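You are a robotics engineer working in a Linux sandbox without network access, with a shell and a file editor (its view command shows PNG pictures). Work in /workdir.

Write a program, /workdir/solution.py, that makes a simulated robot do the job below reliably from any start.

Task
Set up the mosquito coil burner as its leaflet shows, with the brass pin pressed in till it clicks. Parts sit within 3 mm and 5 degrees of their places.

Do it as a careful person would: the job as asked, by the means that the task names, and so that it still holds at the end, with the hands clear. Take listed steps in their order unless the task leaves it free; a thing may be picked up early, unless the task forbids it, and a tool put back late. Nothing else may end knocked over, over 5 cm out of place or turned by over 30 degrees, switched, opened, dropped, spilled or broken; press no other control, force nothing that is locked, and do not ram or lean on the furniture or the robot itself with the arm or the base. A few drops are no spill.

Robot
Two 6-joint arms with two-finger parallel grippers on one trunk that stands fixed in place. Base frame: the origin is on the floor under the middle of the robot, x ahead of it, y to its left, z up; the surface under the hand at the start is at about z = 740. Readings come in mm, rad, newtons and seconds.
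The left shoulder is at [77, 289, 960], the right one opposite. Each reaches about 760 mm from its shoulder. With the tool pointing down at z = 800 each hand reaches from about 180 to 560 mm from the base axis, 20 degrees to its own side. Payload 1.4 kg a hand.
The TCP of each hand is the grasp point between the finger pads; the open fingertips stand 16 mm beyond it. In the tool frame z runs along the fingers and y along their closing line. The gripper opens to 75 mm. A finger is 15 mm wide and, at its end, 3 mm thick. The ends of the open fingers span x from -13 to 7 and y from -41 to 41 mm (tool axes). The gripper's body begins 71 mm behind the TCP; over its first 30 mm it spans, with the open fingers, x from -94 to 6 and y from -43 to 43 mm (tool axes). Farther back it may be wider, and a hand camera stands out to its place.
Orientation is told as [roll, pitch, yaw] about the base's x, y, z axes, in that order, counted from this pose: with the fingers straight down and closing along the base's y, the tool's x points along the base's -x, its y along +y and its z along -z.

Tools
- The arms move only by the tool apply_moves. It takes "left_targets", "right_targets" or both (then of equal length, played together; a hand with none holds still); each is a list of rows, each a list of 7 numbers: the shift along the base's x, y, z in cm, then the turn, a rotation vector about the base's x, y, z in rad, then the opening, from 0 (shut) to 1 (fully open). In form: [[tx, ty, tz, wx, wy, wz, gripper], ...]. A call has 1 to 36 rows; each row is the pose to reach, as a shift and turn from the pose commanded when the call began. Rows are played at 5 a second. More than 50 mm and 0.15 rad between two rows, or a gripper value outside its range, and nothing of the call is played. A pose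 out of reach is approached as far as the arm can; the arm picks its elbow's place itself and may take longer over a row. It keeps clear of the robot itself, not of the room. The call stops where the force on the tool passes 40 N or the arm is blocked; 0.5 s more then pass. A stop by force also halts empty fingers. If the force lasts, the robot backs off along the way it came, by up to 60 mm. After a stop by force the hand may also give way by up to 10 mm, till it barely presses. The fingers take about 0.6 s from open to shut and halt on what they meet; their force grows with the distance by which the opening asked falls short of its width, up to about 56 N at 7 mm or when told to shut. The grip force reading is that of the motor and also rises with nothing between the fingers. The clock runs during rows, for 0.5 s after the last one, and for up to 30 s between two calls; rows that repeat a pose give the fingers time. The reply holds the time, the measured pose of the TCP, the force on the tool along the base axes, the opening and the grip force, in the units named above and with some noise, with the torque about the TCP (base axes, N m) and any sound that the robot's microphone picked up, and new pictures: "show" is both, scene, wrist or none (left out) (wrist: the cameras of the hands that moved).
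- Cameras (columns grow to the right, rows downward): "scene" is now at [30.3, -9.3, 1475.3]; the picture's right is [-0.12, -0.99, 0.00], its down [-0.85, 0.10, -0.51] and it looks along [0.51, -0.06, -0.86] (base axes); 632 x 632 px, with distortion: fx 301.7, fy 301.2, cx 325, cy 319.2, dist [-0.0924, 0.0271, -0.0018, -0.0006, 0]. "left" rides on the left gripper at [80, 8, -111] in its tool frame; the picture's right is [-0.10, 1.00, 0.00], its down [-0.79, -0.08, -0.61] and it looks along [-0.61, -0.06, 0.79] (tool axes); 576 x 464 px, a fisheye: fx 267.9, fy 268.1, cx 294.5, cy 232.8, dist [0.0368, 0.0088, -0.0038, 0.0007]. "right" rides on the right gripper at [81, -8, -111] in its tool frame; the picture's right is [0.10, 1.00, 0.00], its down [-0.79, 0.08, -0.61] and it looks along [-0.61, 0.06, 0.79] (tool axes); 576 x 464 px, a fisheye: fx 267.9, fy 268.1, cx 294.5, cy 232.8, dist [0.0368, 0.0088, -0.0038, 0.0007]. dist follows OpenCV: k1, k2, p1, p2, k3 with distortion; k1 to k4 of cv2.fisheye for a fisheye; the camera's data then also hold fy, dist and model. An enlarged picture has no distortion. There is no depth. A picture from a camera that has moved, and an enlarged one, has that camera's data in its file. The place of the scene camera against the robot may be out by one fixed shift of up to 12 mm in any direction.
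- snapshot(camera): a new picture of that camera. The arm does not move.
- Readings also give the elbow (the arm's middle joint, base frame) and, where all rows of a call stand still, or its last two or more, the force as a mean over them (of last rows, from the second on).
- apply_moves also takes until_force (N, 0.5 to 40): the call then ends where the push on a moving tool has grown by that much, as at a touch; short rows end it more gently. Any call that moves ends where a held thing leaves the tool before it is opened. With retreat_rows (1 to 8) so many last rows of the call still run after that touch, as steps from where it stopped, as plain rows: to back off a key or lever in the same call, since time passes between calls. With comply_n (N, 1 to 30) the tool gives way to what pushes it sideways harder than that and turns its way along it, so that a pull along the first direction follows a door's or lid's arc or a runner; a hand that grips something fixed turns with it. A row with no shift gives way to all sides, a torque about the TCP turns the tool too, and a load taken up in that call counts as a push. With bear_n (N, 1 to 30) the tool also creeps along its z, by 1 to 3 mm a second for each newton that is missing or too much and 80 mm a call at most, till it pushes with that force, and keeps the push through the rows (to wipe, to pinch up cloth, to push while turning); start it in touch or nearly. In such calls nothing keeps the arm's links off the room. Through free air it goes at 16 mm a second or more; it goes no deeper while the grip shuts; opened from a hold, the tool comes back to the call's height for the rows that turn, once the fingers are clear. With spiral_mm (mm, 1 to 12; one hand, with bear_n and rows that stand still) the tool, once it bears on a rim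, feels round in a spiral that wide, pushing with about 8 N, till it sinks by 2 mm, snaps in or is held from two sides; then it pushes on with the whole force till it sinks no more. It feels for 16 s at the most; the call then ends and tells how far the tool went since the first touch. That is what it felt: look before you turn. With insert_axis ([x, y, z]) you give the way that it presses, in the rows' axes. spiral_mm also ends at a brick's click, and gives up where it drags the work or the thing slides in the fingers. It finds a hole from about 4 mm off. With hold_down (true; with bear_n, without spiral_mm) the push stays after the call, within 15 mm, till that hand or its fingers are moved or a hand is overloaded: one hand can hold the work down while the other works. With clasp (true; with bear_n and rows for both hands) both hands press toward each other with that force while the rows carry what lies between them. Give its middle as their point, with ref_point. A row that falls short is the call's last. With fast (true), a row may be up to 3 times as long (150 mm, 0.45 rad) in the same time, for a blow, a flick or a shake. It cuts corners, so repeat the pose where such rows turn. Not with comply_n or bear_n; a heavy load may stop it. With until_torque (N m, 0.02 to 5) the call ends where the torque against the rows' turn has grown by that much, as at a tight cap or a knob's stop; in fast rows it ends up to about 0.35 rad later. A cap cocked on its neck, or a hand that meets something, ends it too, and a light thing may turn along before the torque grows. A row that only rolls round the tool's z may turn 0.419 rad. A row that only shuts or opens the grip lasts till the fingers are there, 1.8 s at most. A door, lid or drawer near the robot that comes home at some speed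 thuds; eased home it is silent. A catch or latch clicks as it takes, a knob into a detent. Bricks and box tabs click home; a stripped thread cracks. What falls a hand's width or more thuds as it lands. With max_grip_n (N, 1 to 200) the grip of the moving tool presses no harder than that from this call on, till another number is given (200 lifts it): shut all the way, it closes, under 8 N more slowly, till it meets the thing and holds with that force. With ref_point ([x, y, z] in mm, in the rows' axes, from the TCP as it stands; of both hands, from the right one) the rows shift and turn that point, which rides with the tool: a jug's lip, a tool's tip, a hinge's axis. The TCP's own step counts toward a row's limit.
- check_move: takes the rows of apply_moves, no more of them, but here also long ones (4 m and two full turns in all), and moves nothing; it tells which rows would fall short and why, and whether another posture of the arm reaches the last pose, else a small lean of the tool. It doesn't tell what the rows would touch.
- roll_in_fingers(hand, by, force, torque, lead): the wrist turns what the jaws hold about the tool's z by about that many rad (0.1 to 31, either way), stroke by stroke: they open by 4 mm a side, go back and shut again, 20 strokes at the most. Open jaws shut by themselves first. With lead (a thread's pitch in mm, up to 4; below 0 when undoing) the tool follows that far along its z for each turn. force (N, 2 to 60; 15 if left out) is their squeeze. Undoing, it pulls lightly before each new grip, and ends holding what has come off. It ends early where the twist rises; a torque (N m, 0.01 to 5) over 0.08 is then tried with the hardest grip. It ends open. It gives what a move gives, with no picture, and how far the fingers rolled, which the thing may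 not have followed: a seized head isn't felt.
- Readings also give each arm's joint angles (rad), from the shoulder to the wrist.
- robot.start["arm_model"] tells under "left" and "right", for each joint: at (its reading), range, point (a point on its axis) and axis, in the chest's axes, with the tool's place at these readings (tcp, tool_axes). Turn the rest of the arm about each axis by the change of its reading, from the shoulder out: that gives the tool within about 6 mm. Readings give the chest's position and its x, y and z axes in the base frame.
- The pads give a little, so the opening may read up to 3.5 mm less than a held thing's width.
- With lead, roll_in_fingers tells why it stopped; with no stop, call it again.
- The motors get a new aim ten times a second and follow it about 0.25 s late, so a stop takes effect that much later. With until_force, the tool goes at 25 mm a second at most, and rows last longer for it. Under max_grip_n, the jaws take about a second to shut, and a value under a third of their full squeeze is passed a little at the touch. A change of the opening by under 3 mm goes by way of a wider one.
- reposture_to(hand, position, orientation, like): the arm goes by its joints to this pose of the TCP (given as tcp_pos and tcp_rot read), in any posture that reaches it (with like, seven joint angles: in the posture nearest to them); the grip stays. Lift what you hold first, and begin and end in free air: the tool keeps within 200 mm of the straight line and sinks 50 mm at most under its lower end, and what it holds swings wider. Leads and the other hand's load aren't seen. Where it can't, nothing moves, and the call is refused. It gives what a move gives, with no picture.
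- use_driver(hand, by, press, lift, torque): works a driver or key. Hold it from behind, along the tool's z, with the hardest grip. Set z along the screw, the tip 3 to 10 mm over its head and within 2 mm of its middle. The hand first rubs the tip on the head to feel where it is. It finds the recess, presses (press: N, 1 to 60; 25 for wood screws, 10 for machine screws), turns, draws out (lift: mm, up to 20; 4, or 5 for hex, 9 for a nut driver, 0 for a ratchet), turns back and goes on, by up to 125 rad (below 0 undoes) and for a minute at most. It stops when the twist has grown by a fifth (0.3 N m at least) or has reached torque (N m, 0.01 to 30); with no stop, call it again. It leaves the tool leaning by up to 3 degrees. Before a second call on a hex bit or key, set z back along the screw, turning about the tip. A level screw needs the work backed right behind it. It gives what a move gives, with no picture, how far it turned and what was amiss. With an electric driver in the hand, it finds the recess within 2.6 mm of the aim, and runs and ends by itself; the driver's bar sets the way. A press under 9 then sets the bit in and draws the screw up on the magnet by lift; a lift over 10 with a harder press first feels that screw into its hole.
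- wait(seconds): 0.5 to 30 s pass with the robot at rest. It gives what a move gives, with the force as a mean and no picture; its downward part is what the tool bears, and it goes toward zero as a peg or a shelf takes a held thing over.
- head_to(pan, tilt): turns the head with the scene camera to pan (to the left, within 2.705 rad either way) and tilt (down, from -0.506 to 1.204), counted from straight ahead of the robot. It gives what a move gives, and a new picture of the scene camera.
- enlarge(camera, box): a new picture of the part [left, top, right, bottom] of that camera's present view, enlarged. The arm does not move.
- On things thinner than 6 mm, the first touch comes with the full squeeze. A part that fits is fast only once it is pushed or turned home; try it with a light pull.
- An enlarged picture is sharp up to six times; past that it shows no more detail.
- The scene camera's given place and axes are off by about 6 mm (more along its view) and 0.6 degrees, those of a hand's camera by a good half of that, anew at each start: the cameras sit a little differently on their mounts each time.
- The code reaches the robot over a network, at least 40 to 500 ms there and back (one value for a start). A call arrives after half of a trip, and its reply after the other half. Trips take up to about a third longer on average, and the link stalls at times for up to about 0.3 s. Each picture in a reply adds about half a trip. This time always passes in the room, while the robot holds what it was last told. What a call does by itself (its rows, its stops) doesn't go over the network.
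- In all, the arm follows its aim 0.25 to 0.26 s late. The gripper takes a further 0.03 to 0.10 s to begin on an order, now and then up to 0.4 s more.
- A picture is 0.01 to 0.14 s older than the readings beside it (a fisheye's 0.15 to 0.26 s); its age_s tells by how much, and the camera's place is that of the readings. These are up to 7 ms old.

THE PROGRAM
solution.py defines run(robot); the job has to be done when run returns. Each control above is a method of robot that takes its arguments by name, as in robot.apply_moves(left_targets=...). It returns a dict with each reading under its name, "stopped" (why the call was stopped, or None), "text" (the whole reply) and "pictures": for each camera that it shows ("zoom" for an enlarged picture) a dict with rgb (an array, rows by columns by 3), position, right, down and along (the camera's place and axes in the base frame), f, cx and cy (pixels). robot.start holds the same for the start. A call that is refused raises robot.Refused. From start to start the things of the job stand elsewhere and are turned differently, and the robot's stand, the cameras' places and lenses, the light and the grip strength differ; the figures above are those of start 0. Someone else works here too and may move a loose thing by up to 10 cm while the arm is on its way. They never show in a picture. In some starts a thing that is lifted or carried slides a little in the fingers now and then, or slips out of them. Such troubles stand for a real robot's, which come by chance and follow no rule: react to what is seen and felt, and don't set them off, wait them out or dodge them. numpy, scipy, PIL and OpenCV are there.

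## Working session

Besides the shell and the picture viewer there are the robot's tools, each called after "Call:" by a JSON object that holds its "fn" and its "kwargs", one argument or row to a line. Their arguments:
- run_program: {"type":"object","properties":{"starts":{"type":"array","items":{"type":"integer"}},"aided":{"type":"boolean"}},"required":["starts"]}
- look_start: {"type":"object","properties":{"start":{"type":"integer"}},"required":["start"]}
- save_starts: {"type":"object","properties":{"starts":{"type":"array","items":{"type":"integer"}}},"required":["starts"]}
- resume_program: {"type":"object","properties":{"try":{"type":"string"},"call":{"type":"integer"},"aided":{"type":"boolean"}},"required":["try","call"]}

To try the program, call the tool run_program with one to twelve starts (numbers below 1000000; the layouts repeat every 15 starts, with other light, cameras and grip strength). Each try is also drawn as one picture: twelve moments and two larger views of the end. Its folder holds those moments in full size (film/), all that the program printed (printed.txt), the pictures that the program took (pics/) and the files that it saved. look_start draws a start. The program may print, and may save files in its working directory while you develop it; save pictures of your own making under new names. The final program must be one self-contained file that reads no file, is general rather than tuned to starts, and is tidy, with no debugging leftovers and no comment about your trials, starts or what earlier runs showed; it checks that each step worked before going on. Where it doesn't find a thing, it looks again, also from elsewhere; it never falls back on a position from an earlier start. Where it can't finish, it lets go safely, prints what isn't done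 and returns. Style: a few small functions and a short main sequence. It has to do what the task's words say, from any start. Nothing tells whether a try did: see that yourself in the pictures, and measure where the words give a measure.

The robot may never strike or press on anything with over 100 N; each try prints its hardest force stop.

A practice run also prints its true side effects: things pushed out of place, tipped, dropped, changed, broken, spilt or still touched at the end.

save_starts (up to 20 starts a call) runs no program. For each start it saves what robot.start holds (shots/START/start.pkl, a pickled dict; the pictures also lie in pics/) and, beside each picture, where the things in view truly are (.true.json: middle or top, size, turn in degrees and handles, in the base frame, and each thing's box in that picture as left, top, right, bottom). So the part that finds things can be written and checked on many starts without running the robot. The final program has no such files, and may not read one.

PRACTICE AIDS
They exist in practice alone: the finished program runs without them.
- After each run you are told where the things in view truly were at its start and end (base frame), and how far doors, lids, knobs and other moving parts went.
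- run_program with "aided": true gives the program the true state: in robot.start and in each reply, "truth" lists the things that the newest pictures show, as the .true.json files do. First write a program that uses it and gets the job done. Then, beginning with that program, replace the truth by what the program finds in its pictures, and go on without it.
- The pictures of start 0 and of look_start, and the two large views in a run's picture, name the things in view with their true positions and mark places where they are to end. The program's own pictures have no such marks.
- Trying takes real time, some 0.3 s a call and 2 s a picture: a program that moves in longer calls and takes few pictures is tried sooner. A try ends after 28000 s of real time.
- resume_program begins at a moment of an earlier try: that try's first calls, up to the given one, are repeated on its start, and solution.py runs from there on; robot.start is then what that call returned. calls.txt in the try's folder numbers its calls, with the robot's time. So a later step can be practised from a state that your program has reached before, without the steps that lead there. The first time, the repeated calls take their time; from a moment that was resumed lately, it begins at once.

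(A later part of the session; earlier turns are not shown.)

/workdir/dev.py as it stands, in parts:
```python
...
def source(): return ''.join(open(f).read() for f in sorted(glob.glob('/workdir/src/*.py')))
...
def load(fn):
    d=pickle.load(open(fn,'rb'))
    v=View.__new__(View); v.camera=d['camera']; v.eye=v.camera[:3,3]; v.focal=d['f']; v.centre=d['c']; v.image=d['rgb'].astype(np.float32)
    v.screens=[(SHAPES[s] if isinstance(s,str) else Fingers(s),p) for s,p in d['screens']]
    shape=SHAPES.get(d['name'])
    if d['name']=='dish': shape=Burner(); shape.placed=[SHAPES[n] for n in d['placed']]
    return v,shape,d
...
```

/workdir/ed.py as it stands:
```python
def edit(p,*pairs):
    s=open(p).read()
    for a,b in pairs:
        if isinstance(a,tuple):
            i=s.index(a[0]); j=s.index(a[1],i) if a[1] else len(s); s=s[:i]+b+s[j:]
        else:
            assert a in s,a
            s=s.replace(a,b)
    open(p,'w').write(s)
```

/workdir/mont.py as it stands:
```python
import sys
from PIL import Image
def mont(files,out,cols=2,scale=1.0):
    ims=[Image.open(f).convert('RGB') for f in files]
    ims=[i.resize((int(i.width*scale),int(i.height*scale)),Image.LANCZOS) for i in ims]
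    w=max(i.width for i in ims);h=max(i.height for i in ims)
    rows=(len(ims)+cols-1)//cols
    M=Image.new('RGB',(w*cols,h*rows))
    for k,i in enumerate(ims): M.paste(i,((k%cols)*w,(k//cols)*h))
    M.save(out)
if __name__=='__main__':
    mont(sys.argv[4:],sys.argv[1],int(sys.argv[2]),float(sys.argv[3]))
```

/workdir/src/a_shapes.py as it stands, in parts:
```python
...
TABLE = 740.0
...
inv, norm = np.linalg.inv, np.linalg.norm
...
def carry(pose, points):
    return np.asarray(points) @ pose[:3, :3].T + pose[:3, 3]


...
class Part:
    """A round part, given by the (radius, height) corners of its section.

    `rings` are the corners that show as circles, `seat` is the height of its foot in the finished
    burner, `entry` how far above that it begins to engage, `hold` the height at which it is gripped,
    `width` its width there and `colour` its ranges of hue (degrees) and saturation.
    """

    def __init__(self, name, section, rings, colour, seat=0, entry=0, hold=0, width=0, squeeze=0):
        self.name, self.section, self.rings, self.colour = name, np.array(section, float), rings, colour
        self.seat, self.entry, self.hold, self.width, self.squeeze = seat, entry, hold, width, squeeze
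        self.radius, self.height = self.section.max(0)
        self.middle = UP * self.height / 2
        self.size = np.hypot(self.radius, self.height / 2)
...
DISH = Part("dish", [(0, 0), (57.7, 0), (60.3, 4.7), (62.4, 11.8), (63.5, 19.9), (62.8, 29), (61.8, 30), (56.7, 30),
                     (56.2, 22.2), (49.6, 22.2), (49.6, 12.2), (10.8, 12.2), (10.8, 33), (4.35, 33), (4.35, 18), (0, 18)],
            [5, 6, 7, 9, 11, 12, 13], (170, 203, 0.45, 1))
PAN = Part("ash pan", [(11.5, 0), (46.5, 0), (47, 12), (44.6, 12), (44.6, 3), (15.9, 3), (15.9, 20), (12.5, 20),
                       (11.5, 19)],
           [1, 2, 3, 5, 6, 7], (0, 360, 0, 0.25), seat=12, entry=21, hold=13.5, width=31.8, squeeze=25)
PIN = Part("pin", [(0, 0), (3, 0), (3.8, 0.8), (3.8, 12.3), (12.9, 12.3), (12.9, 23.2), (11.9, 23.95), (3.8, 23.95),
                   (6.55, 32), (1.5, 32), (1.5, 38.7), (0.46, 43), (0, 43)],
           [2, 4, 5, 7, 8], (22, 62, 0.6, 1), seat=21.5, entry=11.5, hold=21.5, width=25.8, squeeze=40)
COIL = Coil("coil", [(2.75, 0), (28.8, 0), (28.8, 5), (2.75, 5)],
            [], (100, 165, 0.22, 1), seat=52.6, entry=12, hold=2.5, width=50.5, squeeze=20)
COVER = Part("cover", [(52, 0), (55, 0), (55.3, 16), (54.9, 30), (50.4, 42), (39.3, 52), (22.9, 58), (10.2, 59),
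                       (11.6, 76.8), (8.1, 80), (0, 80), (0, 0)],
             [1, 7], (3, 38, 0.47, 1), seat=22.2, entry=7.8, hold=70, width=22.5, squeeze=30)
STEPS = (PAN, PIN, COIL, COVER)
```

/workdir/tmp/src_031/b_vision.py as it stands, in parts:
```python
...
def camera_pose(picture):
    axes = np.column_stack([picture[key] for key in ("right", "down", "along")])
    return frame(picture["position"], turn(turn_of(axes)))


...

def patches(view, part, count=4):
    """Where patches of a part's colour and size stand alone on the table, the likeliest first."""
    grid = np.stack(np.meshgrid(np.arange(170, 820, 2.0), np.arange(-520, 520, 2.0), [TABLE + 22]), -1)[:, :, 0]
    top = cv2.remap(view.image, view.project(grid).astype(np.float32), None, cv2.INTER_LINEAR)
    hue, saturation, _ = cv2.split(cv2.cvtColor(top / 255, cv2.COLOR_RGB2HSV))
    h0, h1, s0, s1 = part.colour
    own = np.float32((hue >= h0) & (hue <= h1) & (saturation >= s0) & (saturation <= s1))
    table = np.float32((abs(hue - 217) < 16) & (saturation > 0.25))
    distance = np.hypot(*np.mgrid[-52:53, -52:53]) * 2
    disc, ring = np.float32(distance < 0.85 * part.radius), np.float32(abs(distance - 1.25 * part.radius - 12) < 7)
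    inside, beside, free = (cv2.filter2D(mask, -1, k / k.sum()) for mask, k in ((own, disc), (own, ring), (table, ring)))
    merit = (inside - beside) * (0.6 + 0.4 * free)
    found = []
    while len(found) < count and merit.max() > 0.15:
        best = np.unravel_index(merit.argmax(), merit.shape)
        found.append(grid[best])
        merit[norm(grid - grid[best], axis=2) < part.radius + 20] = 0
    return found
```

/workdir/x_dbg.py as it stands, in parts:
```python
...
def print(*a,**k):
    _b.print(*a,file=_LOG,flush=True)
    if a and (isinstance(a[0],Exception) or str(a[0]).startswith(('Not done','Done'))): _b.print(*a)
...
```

Call:
{"fn": "save_starts", "kwargs": {
  "starts": [219,220,221,222,223,224,225,226,227,228,229,230,231,232,233,234,235,236,237,238]
}}

```text
shots/219: start.pkl, pics/000_scene.true.json, pics/000_right.true.json, pics/000_left.true.json
shots/220: start.pkl, pics/000_scene.true.json, pics/000_right.true.json, pics/000_left.true.json
shots/221: start.pkl, pics/000_scene.true.json, pics/000_right.true.json, pics/000_left.true.json
shots/222: start.pkl, pics/000_scene.true.json, pics/000_right.true.json, pics/000_left.true.json
shots/223: start.pkl, pics/000_scene.true.json, pics/000_right.true.json, pics/000_left.true.json
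shots/224: start.pkl, pics/000_scene.true.json, pics/000_right.true.json, pics/000_left.true.json
shots/225: start.pkl, pics/000_scene.true.json, pics/000_right.true.json, pics/000_left.true.json
shots/226: start.pkl, pics/000_scene.true.json, pics/000_right.true.json, pics/000_left.true.json
shots/227: start.pkl, pics/000_scene.true.json, pics/000_right.true.json, pics/000_left.true.json
shots/228: start.pkl, pics/000_scene.true.json, pics/000_right.true.json, pics/000_left.true.json
shots/229: start.pkl, pics/000_scene.true.json, pics/000_right.true.json, pics/000_left.true.json
shots/230: start.pkl, pics/000_scene.true.json, pics/000_right.true.json, pics/000_left.true.json
shots/231: start.pkl, pics/000_scene.true.json, pics/000_right.true.json, pics/000_left.true.json
shots/232: start.pkl, pics/000_scene.true.json, pics/000_right.true.json, pics/000_left.true.json
shots/233: start.pkl, pics/000_scene.true.json, pics/000_right.true.json, pics/000_left.true.json
shots/234: start.pkl, pics/000_scene.true.json, pics/000_right.true.json, pics/000_left.true.json
shots/235: start.pkl, pics/000_scene.true.json, pics/000_right.true.json, pics/000_left.true.json
shots/236: start.pkl, pics/000_scene.true.json, pics/000_right.true.json, pics/000_left.true.json
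shots/237: start.pkl, pics/000_scene.true.json, pics/000_right.true.json, pics/000_left.true.json
shots/238: start.pkl, pics/000_scene.true.json, pics/000_right.true.json, pics/000_left.true.json
```

Call:
{"fn": "save_starts", "kwargs": {
  "starts": [239,240,241,242,243,244,245,246,247,248,249,250,251,252,253,254,255,256,257,258]
}}

```text
shots/239: start.pkl, pics/000_scene.true.json, pics/000_right.true.json, pics/000_left.true.json
shots/240: start.pkl, pics/000_scene.true.json, pics/000_right.true.json, pics/000_left.true.json
shots/241: start.pkl, pics/000_scene.true.json, pics/000_right.true.json, pics/000_left.true.json
shots/242: start.pkl, pics/000_scene.true.json, pics/000_right.true.json, pics/000_left.true.json
shots/243: start.pkl, pics/000_scene.true.json, pics/000_right.true.json, pics/000_left.true.json
shots/244: start.pkl, pics/000_scene.true.json, pics/000_right.true.json, pics/000_left.true.json
shots/245: start.pkl, pics/000_scene.true.json, pics/000_right.true.json, pics/000_left.true.json
shots/246: start.pkl, pics/000_scene.true.json, pics/000_right.true.json, pics/000_left.true.json
shots/247: start.pkl, pics/000_scene.true.json, pics/000_right.true.json, pics/000_left.true.json
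shots/248: start.pkl, pics/000_scene.true.json, pics/000_right.true.json, pics/000_left.true.json
shots/249: start.pkl, pics/000_scene.true.json, pics/000_right.true.json, pics/000_left.true.json
shots/250: start.pkl, pics/000_scene.true.json, pics/000_right.true.json, pics/000_left.true.json
shots/251: start.pkl, pics/000_scene.true.json, pics/000_right.true.json, pics/000_left.true.json
shots/252: start.pkl, pics/000_scene.true.json, pics/000_right.true.json, pics/000_left.true.json
shots/253: start.pkl, pics/000_scene.true.json, pics/000_right.true.json, pics/000_left.true.json
shots/254: start.pkl, pics/000_scene.true.json, pics/000_right.true.json, pics/000_left.true.json
shots/255: start.pkl, pics/000_scene.true.json, pics/000_right.true.json, pics/000_left.true.json
shots/256: start.pkl, pics/000_scene.true.json, pics/000_right.true.json, pics/000_left.true.json
shots/257: start.pkl, pics/000_scene.true.json, pics/000_right.true.json, pics/000_left.true.json
shots/258: start.pkl, pics/000_scene.true.json, pics/000_right.true.json, pics/000_left.true.json
```

Call:
{"fn": "save_starts", "kwargs": {
  "starts": [259,260,261,262,263,264,265,266,267,268,269,270,271,272,273,274,275,276,277,278]
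}}

```text
shots/259: start.pkl, pics/000_scene.true.json, pics/000_right.true.json, pics/000_left.true.json
shots/260: start.pkl, pics/000_scene.true.json, pics/000_right.true.json, pics/000_left.true.json
shots/261: start.pkl, pics/000_scene.true.json, pics/000_right.true.json, pics/000_left.true.json
shots/262: start.pkl, pics/000_scene.true.json, pics/000_right.true.json, pics/000_left.true.json
shots/263: start.pkl, pics/000_scene.true.json, pics/000_right.true.json, pics/000_left.true.json
shots/264: start.pkl, pics/000_scene.true.json, pics/000_right.true.json, pics/000_left.true.json
shots/265: start.pkl, pics/000_scene.true.json, pics/000_right.true.json, pics/000_left.true.json
shots/266: start.pkl, pics/000_scene.true.json, pics/000_right.true.json, pics/000_left.true.json
shots/267: start.pkl, pics/000_scene.true.json, pics/000_right.true.json, pics/000_left.true.json
shots/268: start.pkl, pics/000_scene.true.json, pics/000_right.true.json, pics/000_left.true.json
shots/269: start.pkl, pics/000_scene.true.json, pics/000_right.true.json, pics/000_left.true.json
shots/270: start.pkl, pics/000_scene.true.json, pics/000_right.true.json, pics/000_left.true.json
shots/271: start.pkl, pics/000_scene.true.json, pics/000_right.true.json, pics/000_left.true.json
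shots/272: start.pkl, pics/000_scene.true.json, pics/000_right.true.json, pics/000_left.true.json
shots/273: start.pkl, pics/000_scene.true.json, pics/000_right.true.json, pics/000_left.true.json
shots/274: start.pkl, pics/000_scene.true.json, pics/000_right.true.json, pics/000_left.true.json
shots/275: start.pkl, pics/000_scene.true.json, pics/000_right.true.json, pics/000_left.true.json
shots/276: start.pkl, pics/000_scene.true.json, pics/000_right.true.json, pics/000_left.true.json
shots/277: start.pkl, pics/000_scene.true.json, pics/000_right.true.json, pics/000_left.true.json
shots/278: start.pkl, pics/000_scene.true.json, pics/000_right.true.json, pics/000_left.true.json
```

```bash
cd /workdir; ls shots | wc -l; python3 - <<'E'
import glob,cv2,numpy as np
fs=sorted(glob.glob('shots/*/pics/000_scene.png'),key=lambda f:int(f.split('/')[1]))[-80:]
ims=[]
for f in fs:
    im=cv2.imread(f)[200:420,170:490]; im=cv2.resize(im,(200,138),interpolation=cv2.INTER_AREA); cv2.putText(im,f.split('/')[1],(2,12),0,.45,(0,255,255),1); ims.append(im)
cv2.imwrite('tmp/a.png',np.vstack([np.hstack(ims[i:i+8]) for i in range(0,80,8)]))
E
```

```text
95
```

View /workdir/tmp/a.png

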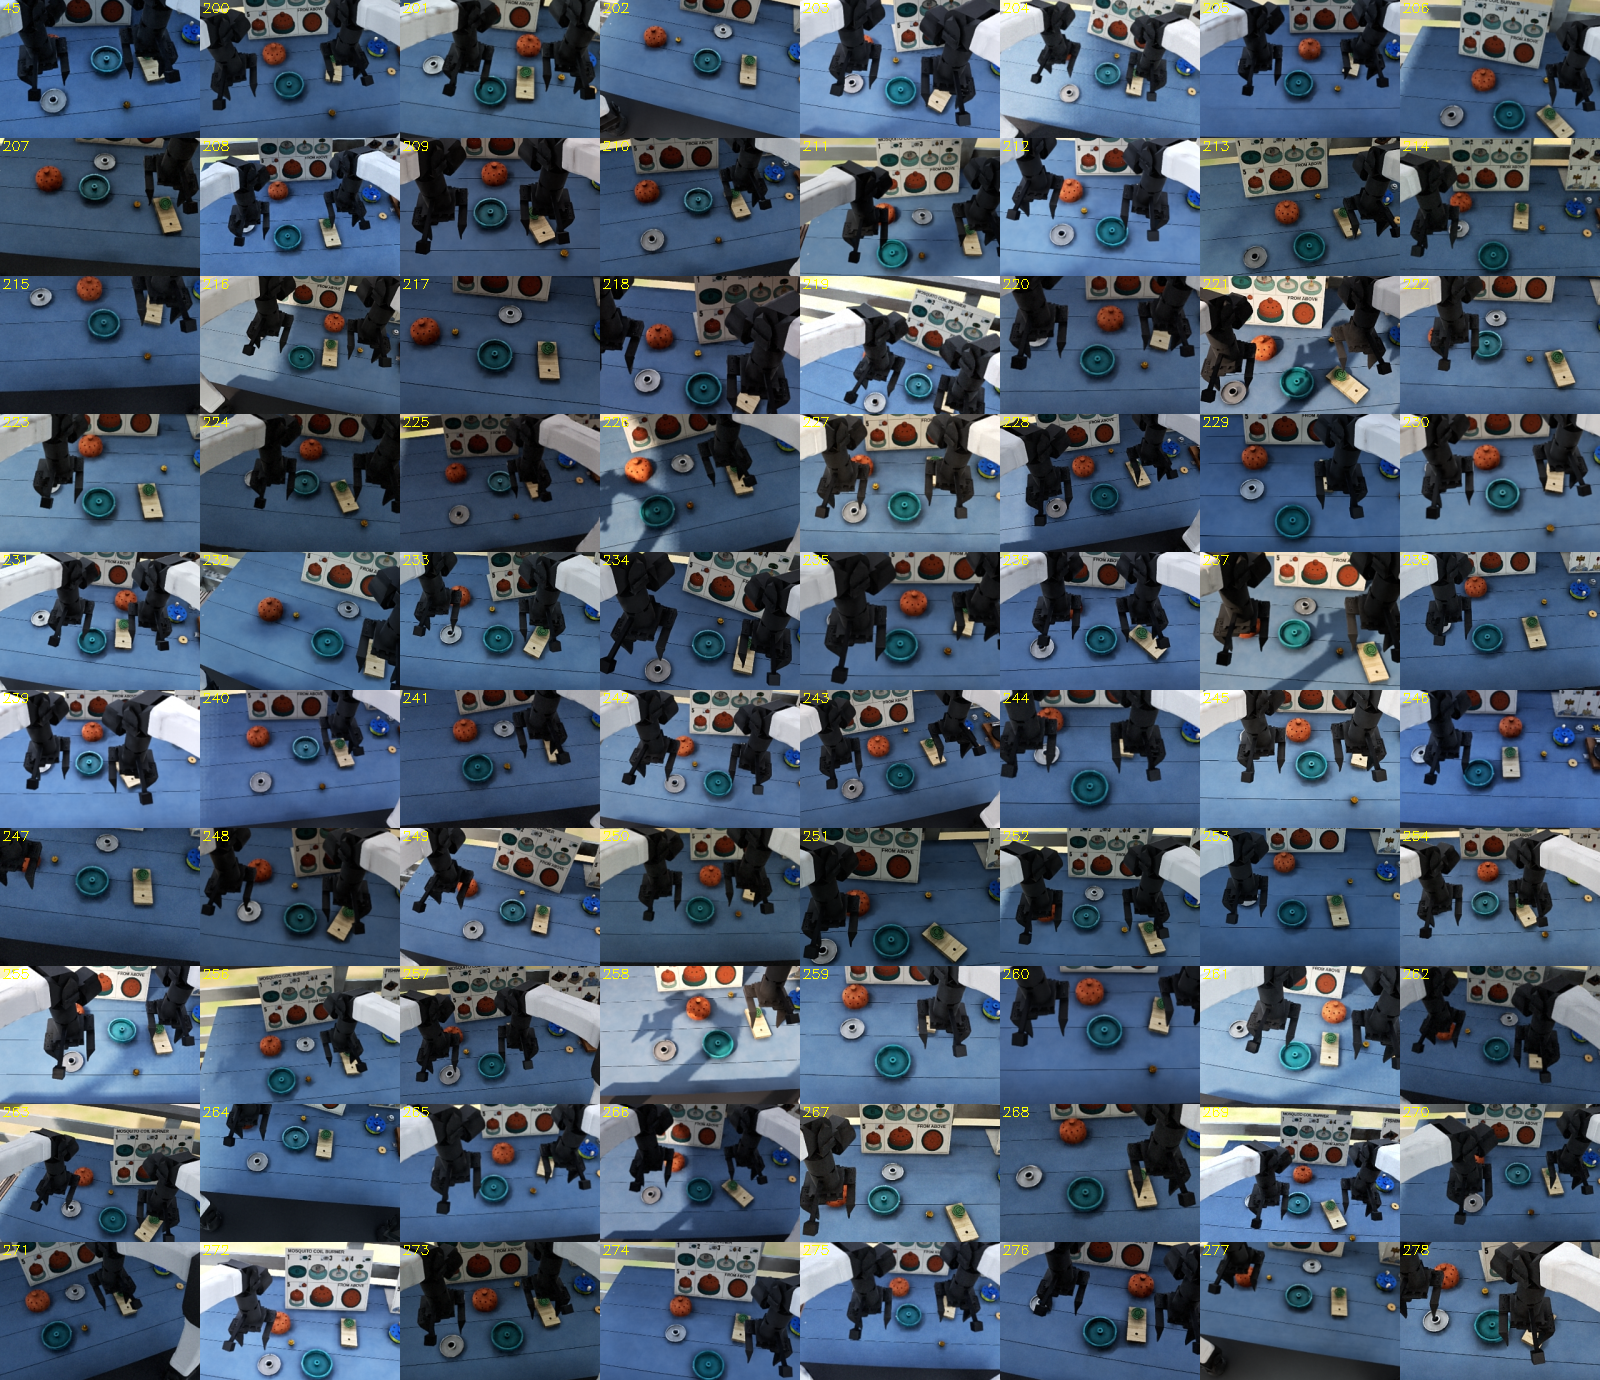

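```bash
cd /workdir; cat > t23.py <<'E'
from dev import *
N={'burner dish':DISH,'ash pan':PAN,'coil pin':PIN,'mosquito coil':COIL,'burner cover':COVER}
def proj(pic,P):
    cam=camera_pose(pic); L=carry(inv(cam),P.reshape(-1,3))
    K=np.array([[pic['f'],0,pic['cx']],[0,pic.get('fy',pic['f']),pic['cy']],[0,0,1]])
    return cv2.projectPoints(L,np.zeros(3),np.zeros(3),K,np.array(pic.get('dist',[0]*5),float))[0].reshape(P.shape[:-1]+(2,))
data={}
for d in sorted(glob.glob('shots/*'),key=lambda f:int(f.split('/')[1])):
    st=pickle.load(open(d+'/start.pkl','rb')); pic=st['pictures']['scene']; im=pic['rgb'].astype(np.float32)
    grid=np.stack(np.meshgrid(np.arange(260,700,4.0),np.arange(-400,400,4.0),[TABLE]),-1)[:,:,0]
    top=cv2.remap(im,proj(pic,grid).astype(np.float32),None,cv2.INTER_LINEAR).reshape(-1,3)
    blue=(top[:,2]>top[:,0]*1.12+3)&(top[:,2]>45); tab=np.median(top[blue],0); e={'table':tab,'all':top[blue][::20]}
    for t in json.load(open(d+'/pics/000_scene.true.json'))['things']:
        if t['name'] in N:
            l,tp,r,b=t['box']; w,h=r-l,b-tp
            yy,xx=np.mgrid[tp:b+1,l:r+1]; m=((xx-(l+r)/2)/w)**2+((yy-(tp+b)/2)/h)**2<.4**2
            e[N[t['name']].name]=im[yy[m],xx[m]]
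    data[int(d.split('/')[1])]=e
pickle.dump(data,open('tmp/colours.pkl','wb'))
E
python3 t23.py; cat > t24.py <<'E'
import pickle,numpy as np,cv2
np.set_printoptions(precision=2,suppress=True,linewidth=170)
D=pickle.load(open('tmp/colours.pkl','rb'))
T=np.array([e['table'] for e in D.values()]); print('table',np.median(T,0),T.min(0),T.max(0))
hsv=lambda a:cv2.cvtColor(np.float32(a).reshape(1,-1,3)/255,cv2.COLOR_RGB2HSV)[0]
print(np.percentile(hsv(T),[0,5,50,95,100],axis=0))
ref=np.median(T,0)
for name in ('dish','ash pan','pin','coil','cover'):
  for mode in ('raw','full','half'):
    R=[];K=[]
    for s,e in D.items():
        if name not in e: continue
        g={'raw':1,'full':ref/e['table'],'half':(ref/e['table'])**.5}[mode]
        px=e[name]; keep=px.max(1)>0.4*e['table'].max()
        if keep.mean()<.6: continue
        R.append(hsv(np.median(px[keep]*g,0))[0]);K.append(s)
    R=np.array(R); print(name,mode,len(R),'hue',np.percentile(R[:,0],[0,3,50,97,100]),'sat',np.percentile(R[:,1],[0,3,50,97,100]),'val',np.percentile(R[:,2],[0,50,100]))
E
python3 t24.py
```

```text
Traceback (most recent call last):
  File "/workdir/t23.py", line 15, in <module>
    l,tp,r,b=t['box']; w,h=r-l,b-tp
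             ~^^^^^^^
KeyError: 'box'
Traceback (most recent call last):
  File "/workdir/t24.py", line 3, in <module>
    D=pickle.load(open('tmp/colours.pkl','rb'))
                  ~~~~^^^^^^^^^^^^^^^^^^^^^^^^
FileNotFoundError: [Errno 2] No such file or directory: 'tmp/colours.pkl'
```

```bash
cd /workdir; sed -i "s/if t\['name'\] in N:/if t['name'] in N and 'box' in t:/" t23.py; python3 t23.py; python3 t24.py
```

```text
table [ 68.59  98.68 139.69] [46.05 62.38 85.02] [162.81 179.24 214.28]
[[205.7    0.17   0.33]
 [210.17   0.36   0.39]
 [214.03   0.48   0.55]
 [216.68   0.56   0.77]
 [218.     0.59   0.84]]
dish raw 95 hue [177.86 183.79 192.68 201.79 202.61] sat [0.51 0.56 0.75 0.86 0.87] val [0.22 0.35 0.68]
dish full 95 hue [190.31 191.08 193.91 199.99 204.59] sat [0.55 0.58 0.77 0.85 0.86] val [0.28 0.35 0.48]
dish half 95 hue [187.46 188.11 193.27 199.88 202.05] sat [0.53 0.58 0.76 0.85 0.86] val [0.26 0.35 0.56]
ash pan raw 80 hue [  0.    22.71 214.29 276.3  340.  ] sat [0.   0.02 0.08 0.22 0.29] val [0.35 0.59 0.86]
ash pan full 80 hue [ 18.49 209.82 215.93 237.62 250.19] sat [0.04 0.05 0.13 0.28 0.35] val [0.26 0.61 0.82]
ash pan half 80 hue [  3.67 205.09 215.31 243.5  254.85] sat [0.01 0.04 0.11 0.21 0.22] val [0.3  0.6  0.75]
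pin raw 81 hue [29.51 30.19 37.61 42.97 45.28] sat [0.53 0.6  0.77 0.89 0.92] val [0.22 0.45 0.72]
pin full 81 hue [29.82 30.59 38.79 49.26 55.02] sat [0.48 0.57 0.75 0.89 0.92] val [0.2  0.44 0.66]
pin half 81 hue [29.86 30.69 38.27 45.69 47.44] sat [0.51 0.6  0.77 0.89 0.92] val [0.26 0.45 0.68]
coil raw 50 hue [ 93.58 104.27 132.1  144.61 153.13] sat [0.32 0.32 0.41 0.48 0.49] val [0.2  0.29 0.55]
coil full 50 hue [123.16 127.5  136.28 149.51 159.67] sat [0.3  0.34 0.42 0.47 0.49] val [0.24 0.3  0.34]
coil half 50 hue [117.67 119.74 133.47 145.51 149.62] sat [0.3  0.32 0.42 0.47 0.48] val [0.23 0.29 0.41]
cover raw 70 hue [12.71 13.16 15.2  19.04 21.7 ] sat [0.56 0.64 0.76 0.86 0.87] val [0.33 0.51 0.89]
cover full 70 hue [13.12 13.97 15.15 19.57 21.4 ] sat [0.54 0.56 0.75 0.85 0.86] val [0.24 0.5  1.1 ]
cover half 70 hue [13.42 13.68 15.19 19.61 21.33] sat [0.55 0.61 0.75 0.85 0.86] val [0.3  0.52 0.99]
```

```bash
cd /workdir; cat > t24.py <<'E'
import pickle,numpy as np,cv2
np.set_printoptions(precision=2,suppress=True,linewidth=170)
D=pickle.load(open('tmp/colours.pkl','rb'))
def tint(p): l=np.log(p+15); return l[...,::2]-l[...,1:2]
im=np.full((800,800,3),255,np.uint8); col={'all':(200,120,60),'dish':(160,160,0),'ash pan':(90,90,90),'pin':(0,190,220),'coil':(0,150,0),'cover':(0,60,220)}
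for name in col:
    R=[]
    for s,e in D.items():
        if name not in e: continue
        px=e[name]; keep=px.max(1)>0.4*e['table'].max()
        if keep.mean()<.6: continue
        t=tint(px[keep])-tint(e['table']); R.append(np.median(t,0))
        for u in t[::max(1,len(t)//25)]: cv2.circle(im,(int(300+u[0]*330),int(200-u[1]*400)),1,col[name],-1)
    R=np.array(R); print(name,len(R),np.percentile(R,[0,3,50,97,100],axis=0).T.tolist().__repr__()[:0],np.percentile(R,[0,3,50,97,100],axis=0).T.ravel())
cv2.imwrite('tmp/a.png',im)
E
python3 t24.py
```

```text
all 95  [-0.   -0.    0.    0.03  0.04 -0.03 -0.02 -0.    0.01  0.01]
dish 95  [-0.85 -0.81 -0.6  -0.23 -0.19 -0.18 -0.16 -0.15 -0.08 -0.03]
ash pan 80  [ 0.17  0.2   0.25  0.3   0.33 -0.31 -0.27 -0.23 -0.15 -0.12]
pin 81  [ 0.35  0.43  0.56  0.7   0.78 -1.38 -1.33 -1.1  -0.87 -0.77]
coil 50  [-0.21 -0.2  -0.14 -0.07  0.   -0.65 -0.64 -0.6  -0.51 -0.45]
cover 70  [ 0.74  0.8   1.    1.07  1.09 -0.8  -0.77 -0.72 -0.56 -0.51]
```

View /workdir/tmp/a.png

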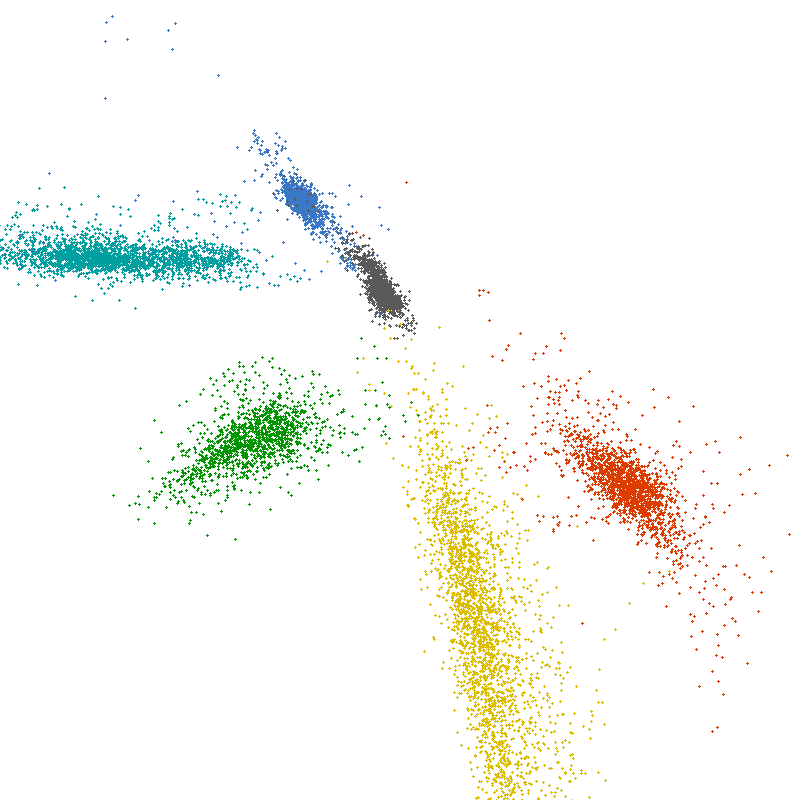

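```bash
cd /workdir; cp -r src tmp/src_038; python3 - <<'E'
from ed import edit
edit('src/a_shapes.py',("(170, 203, 0.45, 1)","(-0.4, -0.13)"),("(0, 360, 0, 0.25)","(0.24, -0.22)"),("(22, 62, 0.6, 1)","(0.48, -0.85)"),("(100, 165, 0.22, 1)","(-0.12, -0.48)"),("(3, 38, 0.47, 1)","(0.88, -0.55)"),
("`colour` its ranges of hue (degrees) and saturation.","`colour` how much redder and bluer it is than the table (log ratios to green)."))
edit('src/b_vision.py',(("    hue, saturation, _ =","    distance = np.hypot"),'''    shades = np.log(top / np.median(top, (0, 1)) + 0.25)
    tints = shades[..., ::2] - shades[..., 1:2]
    own, table = (np.float32(1 / (1 + (norm(tints - colour, axis=2) / play) ** 4))
                  for colour, play in ((part.colour, 0.1 + 0.22 * norm(part.colour)), (0, 0.18)))
'''),("merit.max() > 0.15","merit.max() > 0.08"))
E
cat > t25.py <<'E'
from dev import *
import dev,inspect
N={'burner dish':DISH,'ash pan':PAN,'coil pin':PIN,'mosquito coil':COIL,'burner cover':COVER}
src=source(); i=src.index('def patches'); j=src.index('return found',i)
exec(src[i:j].replace('found.append(grid[best])','found.append((grid[best],merit[best]))')+'return found')
class V:
    def __init__(s,pic): s.pic=pic; s.image=cv2.GaussianBlur(pic['rgb'].astype(np.float32),(0,0),0.6)
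    def project(s,P):
        pic=s.pic; L=carry(inv(camera_pose(pic)),P.reshape(-1,3)); K=np.array([[pic['f'],0,pic['cx']],[0,pic.get('fy',pic['f']),pic['cy']],[0,0,1]])
        x=L[:,:2]/L[:,2:]; r2=(x**2).sum(1)[:,None]; k=pic.get('dist') or [0,0]
        return (x*(1+k[0]*r2+k[1]*r2**2)*pic['f']+[pic['cx'],pic['cy']]).reshape(P.shape[:-1]+(2,))
from PIL import Image
def cases():
    seen=set()
    for d in sorted(glob.glob('runs/0[2-9]*_start*'),reverse=True):
        s=int(d.split('start')[1]); f=d+'/pics/007_zoom.json'
        if s in seen or not os.path.exists(f) or not os.path.exists(d+'/pics/006_scene.png'): continue
        seen.add(s); pic=json.load(open(f)); pic['rgb']=np.array(Image.open(f[:-4]+'png').convert('RGB')); tr={}
        for g in glob.glob(f'shots/{s%15}/pics/*.true.json'):
            for t in json.load(open(g))['things']: tr[t['name']]=t
        yield s,pic,[tr[n] for n in N]
def shots():
    for d in sorted(glob.glob('shots/*'),key=lambda f:int(f.split('/')[1])):
        yield int(d[6:]),pickle.load(open(d+'/start.pkl','rb'))['pictures']['scene'],[t for t in json.load(open(d+'/pics/000_scene.true.json'))['things'] if t['name'] in N and 'box' in t]
import sys
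R={n:[] for n in N}
for s,pic,things in (shots() if len(sys.argv)>1 else cases()):
    v=V(pic)
    for t in things:
        P=patches(v,N[t['name']],6); d=[norm(p[:2]-t['centre'][:2]) for p,m in P]; k=[i for i,x in enumerate(d) if x<45]
        R[t['name']].append((round(float(P[k[0]][1]),2),k[0],s,round(d[k[0]]),len(P)) if k else (0,9,s,0,len(P)))
for n,r in R.items(): print(n,len(r),'ranks',np.bincount([x[1] for x in r]),'cands',np.mean([x[4] for x in r]).round(1),'median',np.median([x[0] for x in r]),'worst',[x[:4] for x in sorted(r)[:7]])
E
cat runs/038_start45/pics/007_zoom.json; echo; python3 t25.py; python3 t25.py s
```

```text
{"position": [33.3, 0.1, 1477.7], "right": [0.0008, -1.0, 0.0], "down": [-0.8417, -0.0007, -0.5399], "along": [0.5399, 0.0004, -0.8417], "f": 433.1, "cx": 322.3, "cy": 284.4, "age_s": 0.031}
burner dish 35 ranks [32  3] cands 2.0 median 0.6 worst [(0.17, 1, 46, 31), (0.19, 0, 17, 17), (0.19, 0, 18, 25), (0.2, 0, 25, 28), (0.21, 0, 16, 24), (0.21, 0, 43, 21), (0.22, 0, 28, 11)]
ash pan 35 ranks [33  1  1] cands 6.0 median 0.88 worst [(0.26, 2, 43, 10), (0.49, 1, 21, 16), (0.75, 0, 0, 10), (0.76, 0, 15, 15), (0.78, 0, 16, 23), (0.81, 0, 18, 16), (0.83, 0, 41, 30)]
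coil pin 35 ranks [31  4] cands 5.8 median 0.88 worst [(0.65, 0, 30, 17), (0.67, 0, 43, 14), (0.69, 1, 40, 11), (0.7, 0, 27, 23), (0.71, 0, 42, 15), (0.72, 1, 28, 8), (0.73, 1, 36, 1)]
mosquito coil 35 ranks [35] cands 1.7 median 0.67 worst [(0.4, 0, 16, 9), (0.5, 0, 28, 15), (0.51, 0, 46, 33), (0.52, 0, 40, 11), (0.52, 0, 42, 23), (0.53, 0, 30, 23), (0.54, 0, 25, 15)]
burner cover 35 ranks [35] cands 4.9 median 0.95 worst [(0.69, 0, 43, 16), (0.74, 0, 27, 24), (0.8, 0, 16, 18), (0.81, 0, 15, 14), (0.81, 0, 28, 12), (0.83, 0, 0, 29), (0.88, 0, 34, 12)]Traceback (most recent call last):
  File "/workdir/t25.py", line 30, in <module>
    P=patches(v,N[t['name']],6); d=[norm(p[:2]-t['centre'][:2]) for p,m in P]; k=[i for i,x in enumerate(d) if x<45]
  File "<string>", line 4, in patches
  File "/workdir/t25.py", line 10, in project
    x=L[:,:2]/L[:,2:]; r2=(x**2).sum(1)[:,None]; k=pic.get('dist') or [0,0]
                                                   ^^^^^^^^^^^^^^^^^^^^^^^^
ValueError: The truth value of an array with more than one element is ambiguous. Use a.any() or a.all()
```

```bash
cd /workdir; sed -i "s/k=pic.get('dist') or \[0,0\]/k=pic.get('dist',[0,0])/" t25.py; cat > t24.py <<'E'
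import pickle,numpy as np,cv2
np.set_printoptions(precision=2,suppress=True,linewidth=170)
D=pickle.load(open('tmp/colours.pkl','rb'))
for off in (0.25,0.5):
  for name in ('dish','ash pan','pin','coil','cover'):
    R=[]
    for s,e in D.items():
        if name not in e: continue
        px=e[name]; keep=px.max(1)>0.4*e['table'].max()
        if keep.mean()<.6: continue
        z=np.log(px[keep]/e['table']+off)@[1,-1-1j,1j]; m=np.median(z.real)+1j*np.median(z.imag); d=np.log(z/m); R.append((abs(m),np.degrees(np.angle(m))%360,np.median(abs(d.real)),np.median(abs(d.imag))))
    R=np.array(R); print(off,name,'mag',np.percentile(R[:,0],[0,3,50,97,100]),'ang',np.percentile(R[:,1],[0,3,50,97,100]).round(),np.median(R[:,2:],0))
E
python3 t24.py
```

```text
0.25 dish mag [0.25 0.27 0.6  0.77 0.82] ang [182. 186. 191. 207. 215.] [0.09 0.03]
0.25 ash pan mag [0.17 0.2  0.35 0.4  0.48] ang [315. 317. 320. 326. 327.] [0.02 0.02]
0.25 pin mag [0.67 0.81 1.02 1.2  1.24] ang [296. 297. 301. 308. 313.] [0.12 0.04]
0.25 coil mag [0.38 0.43 0.51 0.59 0.59] ang [242. 247. 253. 261. 269.] [0.07 0.13]
0.25 cover mag [0.77 0.8  1.09 1.21 1.23] ang [321. 324. 330. 332. 336.] [0.03 0.03]
0.5 dish mag [0.2  0.21 0.44 0.56 0.59] ang [182. 187. 191. 207. 215.] [0.08 0.03]
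0.5 ash pan mag [0.14 0.17 0.3  0.35 0.43] ang [316. 318. 321. 326. 328.] [0.03 0.02]
0.5 pin mag [0.52 0.57 0.78 0.91 0.96] ang [299. 300. 305. 314. 318.] [0.1  0.04]
0.5 coil mag [0.28 0.33 0.39 0.44 0.44] ang [242. 247. 252. 261. 269.] [0.06 0.13]
0.5 cover mag [0.58 0.6  0.88 0.97 1.04] ang [324. 327. 334. 336. 338.] [0.03 0.03]
```

```bash
cd /workdir; python3 - <<'E'
from ed import edit
edit('src/a_shapes.py',("(-0.4, -0.13)","(0.48, 194)"),("(0.24, -0.22)","(0.3, 320)"),("(0.48, -0.85)","(1.1, 302)"),("(-0.12, -0.48)","(0.5, 254)"),("(0.88, -0.55)","(1.05, 330)"),
("`colour` how much redder and bluer it is than the table (log ratios to green).","`colour` the strength and the angle of its tint against the table."))
edit('src/b_vision.py',(("    shades = np.log","    distance = np.hypot"),'''    red, green, blue = cv2.split(np.log(top / np.median(top, (0, 1)) + 0.25))
    strength, angle = cv2.cartToPolar(red - green, blue - green, angleInDegrees=True)
    unlike = np.hypot(np.log(strength / part.colour[0] + 0.001) / 0.55, (angle - part.colour[1]) / 21)
    own, table = 1 / (1 + unlike ** 4), np.float32(strength < 0.18)
'''))
E
python3 t25.py; python3 t25.py s
```

```text
burner dish 35 ranks [35] cands 1.9 median 0.83 worst [(0.5, 0, 30, 6), (0.53, 0, 43, 18), (0.57, 0, 45, 16), (0.61, 0, 27, 10), (0.64, 0, 44, 14), (0.68, 0, 17, 15), (0.69, 0, 46, 8)]
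ash pan 35 ranks [34  0  0  0  0  0  0  0  0  1] cands 6.0 median 0.93 worst [(0, 9, 43, 0), (0.55, 0, 21, 16), (0.83, 0, 15, 15), (0.85, 0, 16, 25), (0.86, 0, 0, 10), (0.91, 0, 28, 9), (0.91, 0, 45, 9)]
coil pin 35 ranks [35] cands 6.0 median 0.98 worst [(0.65, 0, 43, 14), (0.8, 0, 15, 12), (0.86, 0, 41, 32), (0.93, 0, 39, 8), (0.95, 0, 0, 17), (0.95, 0, 19, 11), (0.95, 0, 26, 6)]
mosquito coil 35 ranks [35] cands 1.9 median 0.7 worst [(0.43, 0, 16, 8), (0.57, 0, 0, 32), (0.58, 0, 46, 35), (0.59, 0, 45, 14), (0.6, 0, 41, 34), (0.61, 0, 40, 14), (0.61, 0, 42, 23)]
burner cover 35 ranks [35] cands 5.2 median 0.99 worst [(0.76, 0, 43, 16), (0.82, 0, 27, 22), (0.86, 0, 16, 18), (0.88, 0, 28, 12), (0.89, 0, 0, 30), (0.89, 0, 15, 14), (0.91, 0, 34, 12)]
burner dish 95 ranks [95] cands 1.8 median 0.79 worst [(0.43, 0, 221, 15), (0.45, 0, 225, 12), (0.46, 0, 45, 17), (0.52, 0, 240, 18), (0.53, 0, 213, 10), (0.54, 0, 210, 17), (0.54, 0, 214, 22)]
ash pan 85 ranks [66  5  3  1  0  1  0  0  0  9] cands 6.0 median 0.92 worst [(0, 9, 208, 0), (0, 9, 216, 0), (0, 9, 223, 0), (0, 9, 238, 0), (0, 9, 245, 0), (0, 9, 253, 0), (0, 9, 266, 0)]
coil pin 83 ranks [83] cands 5.9 median 0.94 worst [(0.48, 0, 221, 29), (0.53, 0, 258, 4), (0.71, 0, 270, 11), (0.72, 0, 240, 7), (0.77, 0, 211, 14), (0.78, 0, 255, 13), (0.78, 0, 256, 5)]
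mosquito coil 69 ranks [67  2] cands 1.9 median 0.62 worst [(0.09, 0, 1, 16), (0.09, 1, 45, 20), (0.12, 1, 228, 40), (0.16, 0, 256, 17), (0.2, 0, 270, 13), (0.21, 0, 204, 9), (0.22, 0, 271, 16)]
burner cover 92 ranks [73  5  6  0  2  0  0  0  0  6] cands 4.9 median 0.9 worst [(0, 9, 0, 0), (0, 9, 9, 0), (0, 9, 11, 0), (0, 9, 204, 0), (0, 9, 222, 0), (0, 9, 264, 0), (0.08, 4, 45, 28)]
```

```bash
cd /workdir; ls -d runs/*start43; python3 mont.py tmp/a.png 3 1 runs/031_start43/pics/007_zoom.png shots/266/pics/000_scene.png runs/028_start21/pics/007_zoom.png; cat runs/031_start43/pics/007_zoom.json;  head -30 runs/031_start43/log.txt | cut -c1-120
```

```text
runs/031_start43
runs/033_start43
{"position": [33.3, -0.1, 1477.8], "right": [-0.0006, -1.0, 0.0], "down": [-0.8411, 0.0005, -0.5408], "along": [0.5408, -0.0003, -0.8411], "f": 433.1, "cx": 322.7, "cy": 283.6, "age_s": 0.03}clear []
      #1 fingers 0.99 at [ 249.1  106.5 1019.8] lean 179.0 moved [-3.8 -1.3 -1.4] 0.1s
    glide [200. 480. 960.] miss [0.4 0.5 0.1] F [-0.1 -0.1  0. ] gap 75.0 t 4.6
      #2 fingers 0.97 at [ 350.3 -185.7  957.5] lean 179.3 moved [ 3.4  2.2 -4.2] 0.0s
    glide [ 200. -480.  960.] miss [ 1.  -0.4  0.3] F [0.6 0.7 0.7] gap 75.0 t 8.8
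FIT ash pan after call 4
survey []
      #3 dish 0.85 at [417.9  19.6 759.9] lean 0.4 moved [-10.1  11.6  14.4] 0.4s
      #4 ash pan 0.86 at [503.1 227.8 740.6] lean 0.3 moved [-4.9  1.8  8.5] 0.2s
      #5 pin 0.90 at [ 605.6 -260.   725.3] lean 0.8 moved [-4.4  2.   4.7] 0.2s
      #6 pin 0.67 at [ 603.7 -259.1  749.7] lean 48.8 moved [10.5  2.9 21. ] 0.2s
      #7 pin 0.70 at [ 588.4 -252.   746. ] lean 93.8 moved [-0.1 10.   3.9] 0.2s
      #8 pin 0.71 at [ 577.3 -247.4  774.7] lean 129.6 moved [-14.4  14.6  21.2] 0.4s
      #9 coil 0.93 at [ 476.5 -177.4  770.9] lean 0.1 moved [-21.5   6.6  31.4] 0.4s
      #10 cover 0.80 at [719.5  69.5 734.6] lean 0.6 moved [-12.5  -4.5  32.6] 0.2s
  plan left fits True at [504. 228. 740.] lean 0 tilt 10 q [ 0.16  0.9   1.4   0.67  1.57 -0.  ]
    glide [501.8 228.2 828.3] miss [0.1 0.1 0.5] F [1.4 0.3 0. ] gap 58.0 t 19.7
      #11 ash pan 0.80 at [513.3 220.6 743.9] lean 4.4 moved [ 9.8 -7.4  3.9] 2.5s
  plan left fits True at [496. 224. 740.] lean 0 tilt 10 q [0.17 0.84 1.5  0.56 1.57 0.  ]
    glide [493.9 224.5 808.3] miss [-2.3  2.1 -7.5] F [ 1.7  0.3 -0.8] gap 58.0 t 24.2
      #12 ash pan 0.78 at [496.4 223.3 740.9] lean 0.2 moved [ 0.7 -1.   0.9] 0.9s
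pick ['left', 'ash pan']
    settle [493.8 223.5 793.3] miss [-2.4  0.2 -2.8] F [ 0.1 -0.3  0.5] gap 58.0 t 29.2
      #13 ash pan 0.76 at [495.3 224.4 739.5] lean 0.1 moved [-0.2  1.2 -0.5] 0.2s
    settle [493.8 224.5 775.3] miss [-0.  -0.6  1.2] F [ 0.3 -0.6 -0.7] gap 58.0 t 34.0
      #14 ash pan 0.77 at [495.5 224.5 739.9] lean 0.1 moved [-0.1  0.3 -0.1] 0.2s
    settle [493.9 224.6 763.3] miss [ 0.9  0.6 -0.4] F [ 1.8 -0.7 -0.3] gap 58.0 t 38.9
      #15 ash pan 0.77 at [495.8 223.9 740. ] lean 0.1 moved [ 0.2 -0.3 -0. ] 0.2s
    grip (0, 25) force 20.0 F [-0.4 -0.1 -0.1] gap 30.2 t 42.5
lift ['left']
```

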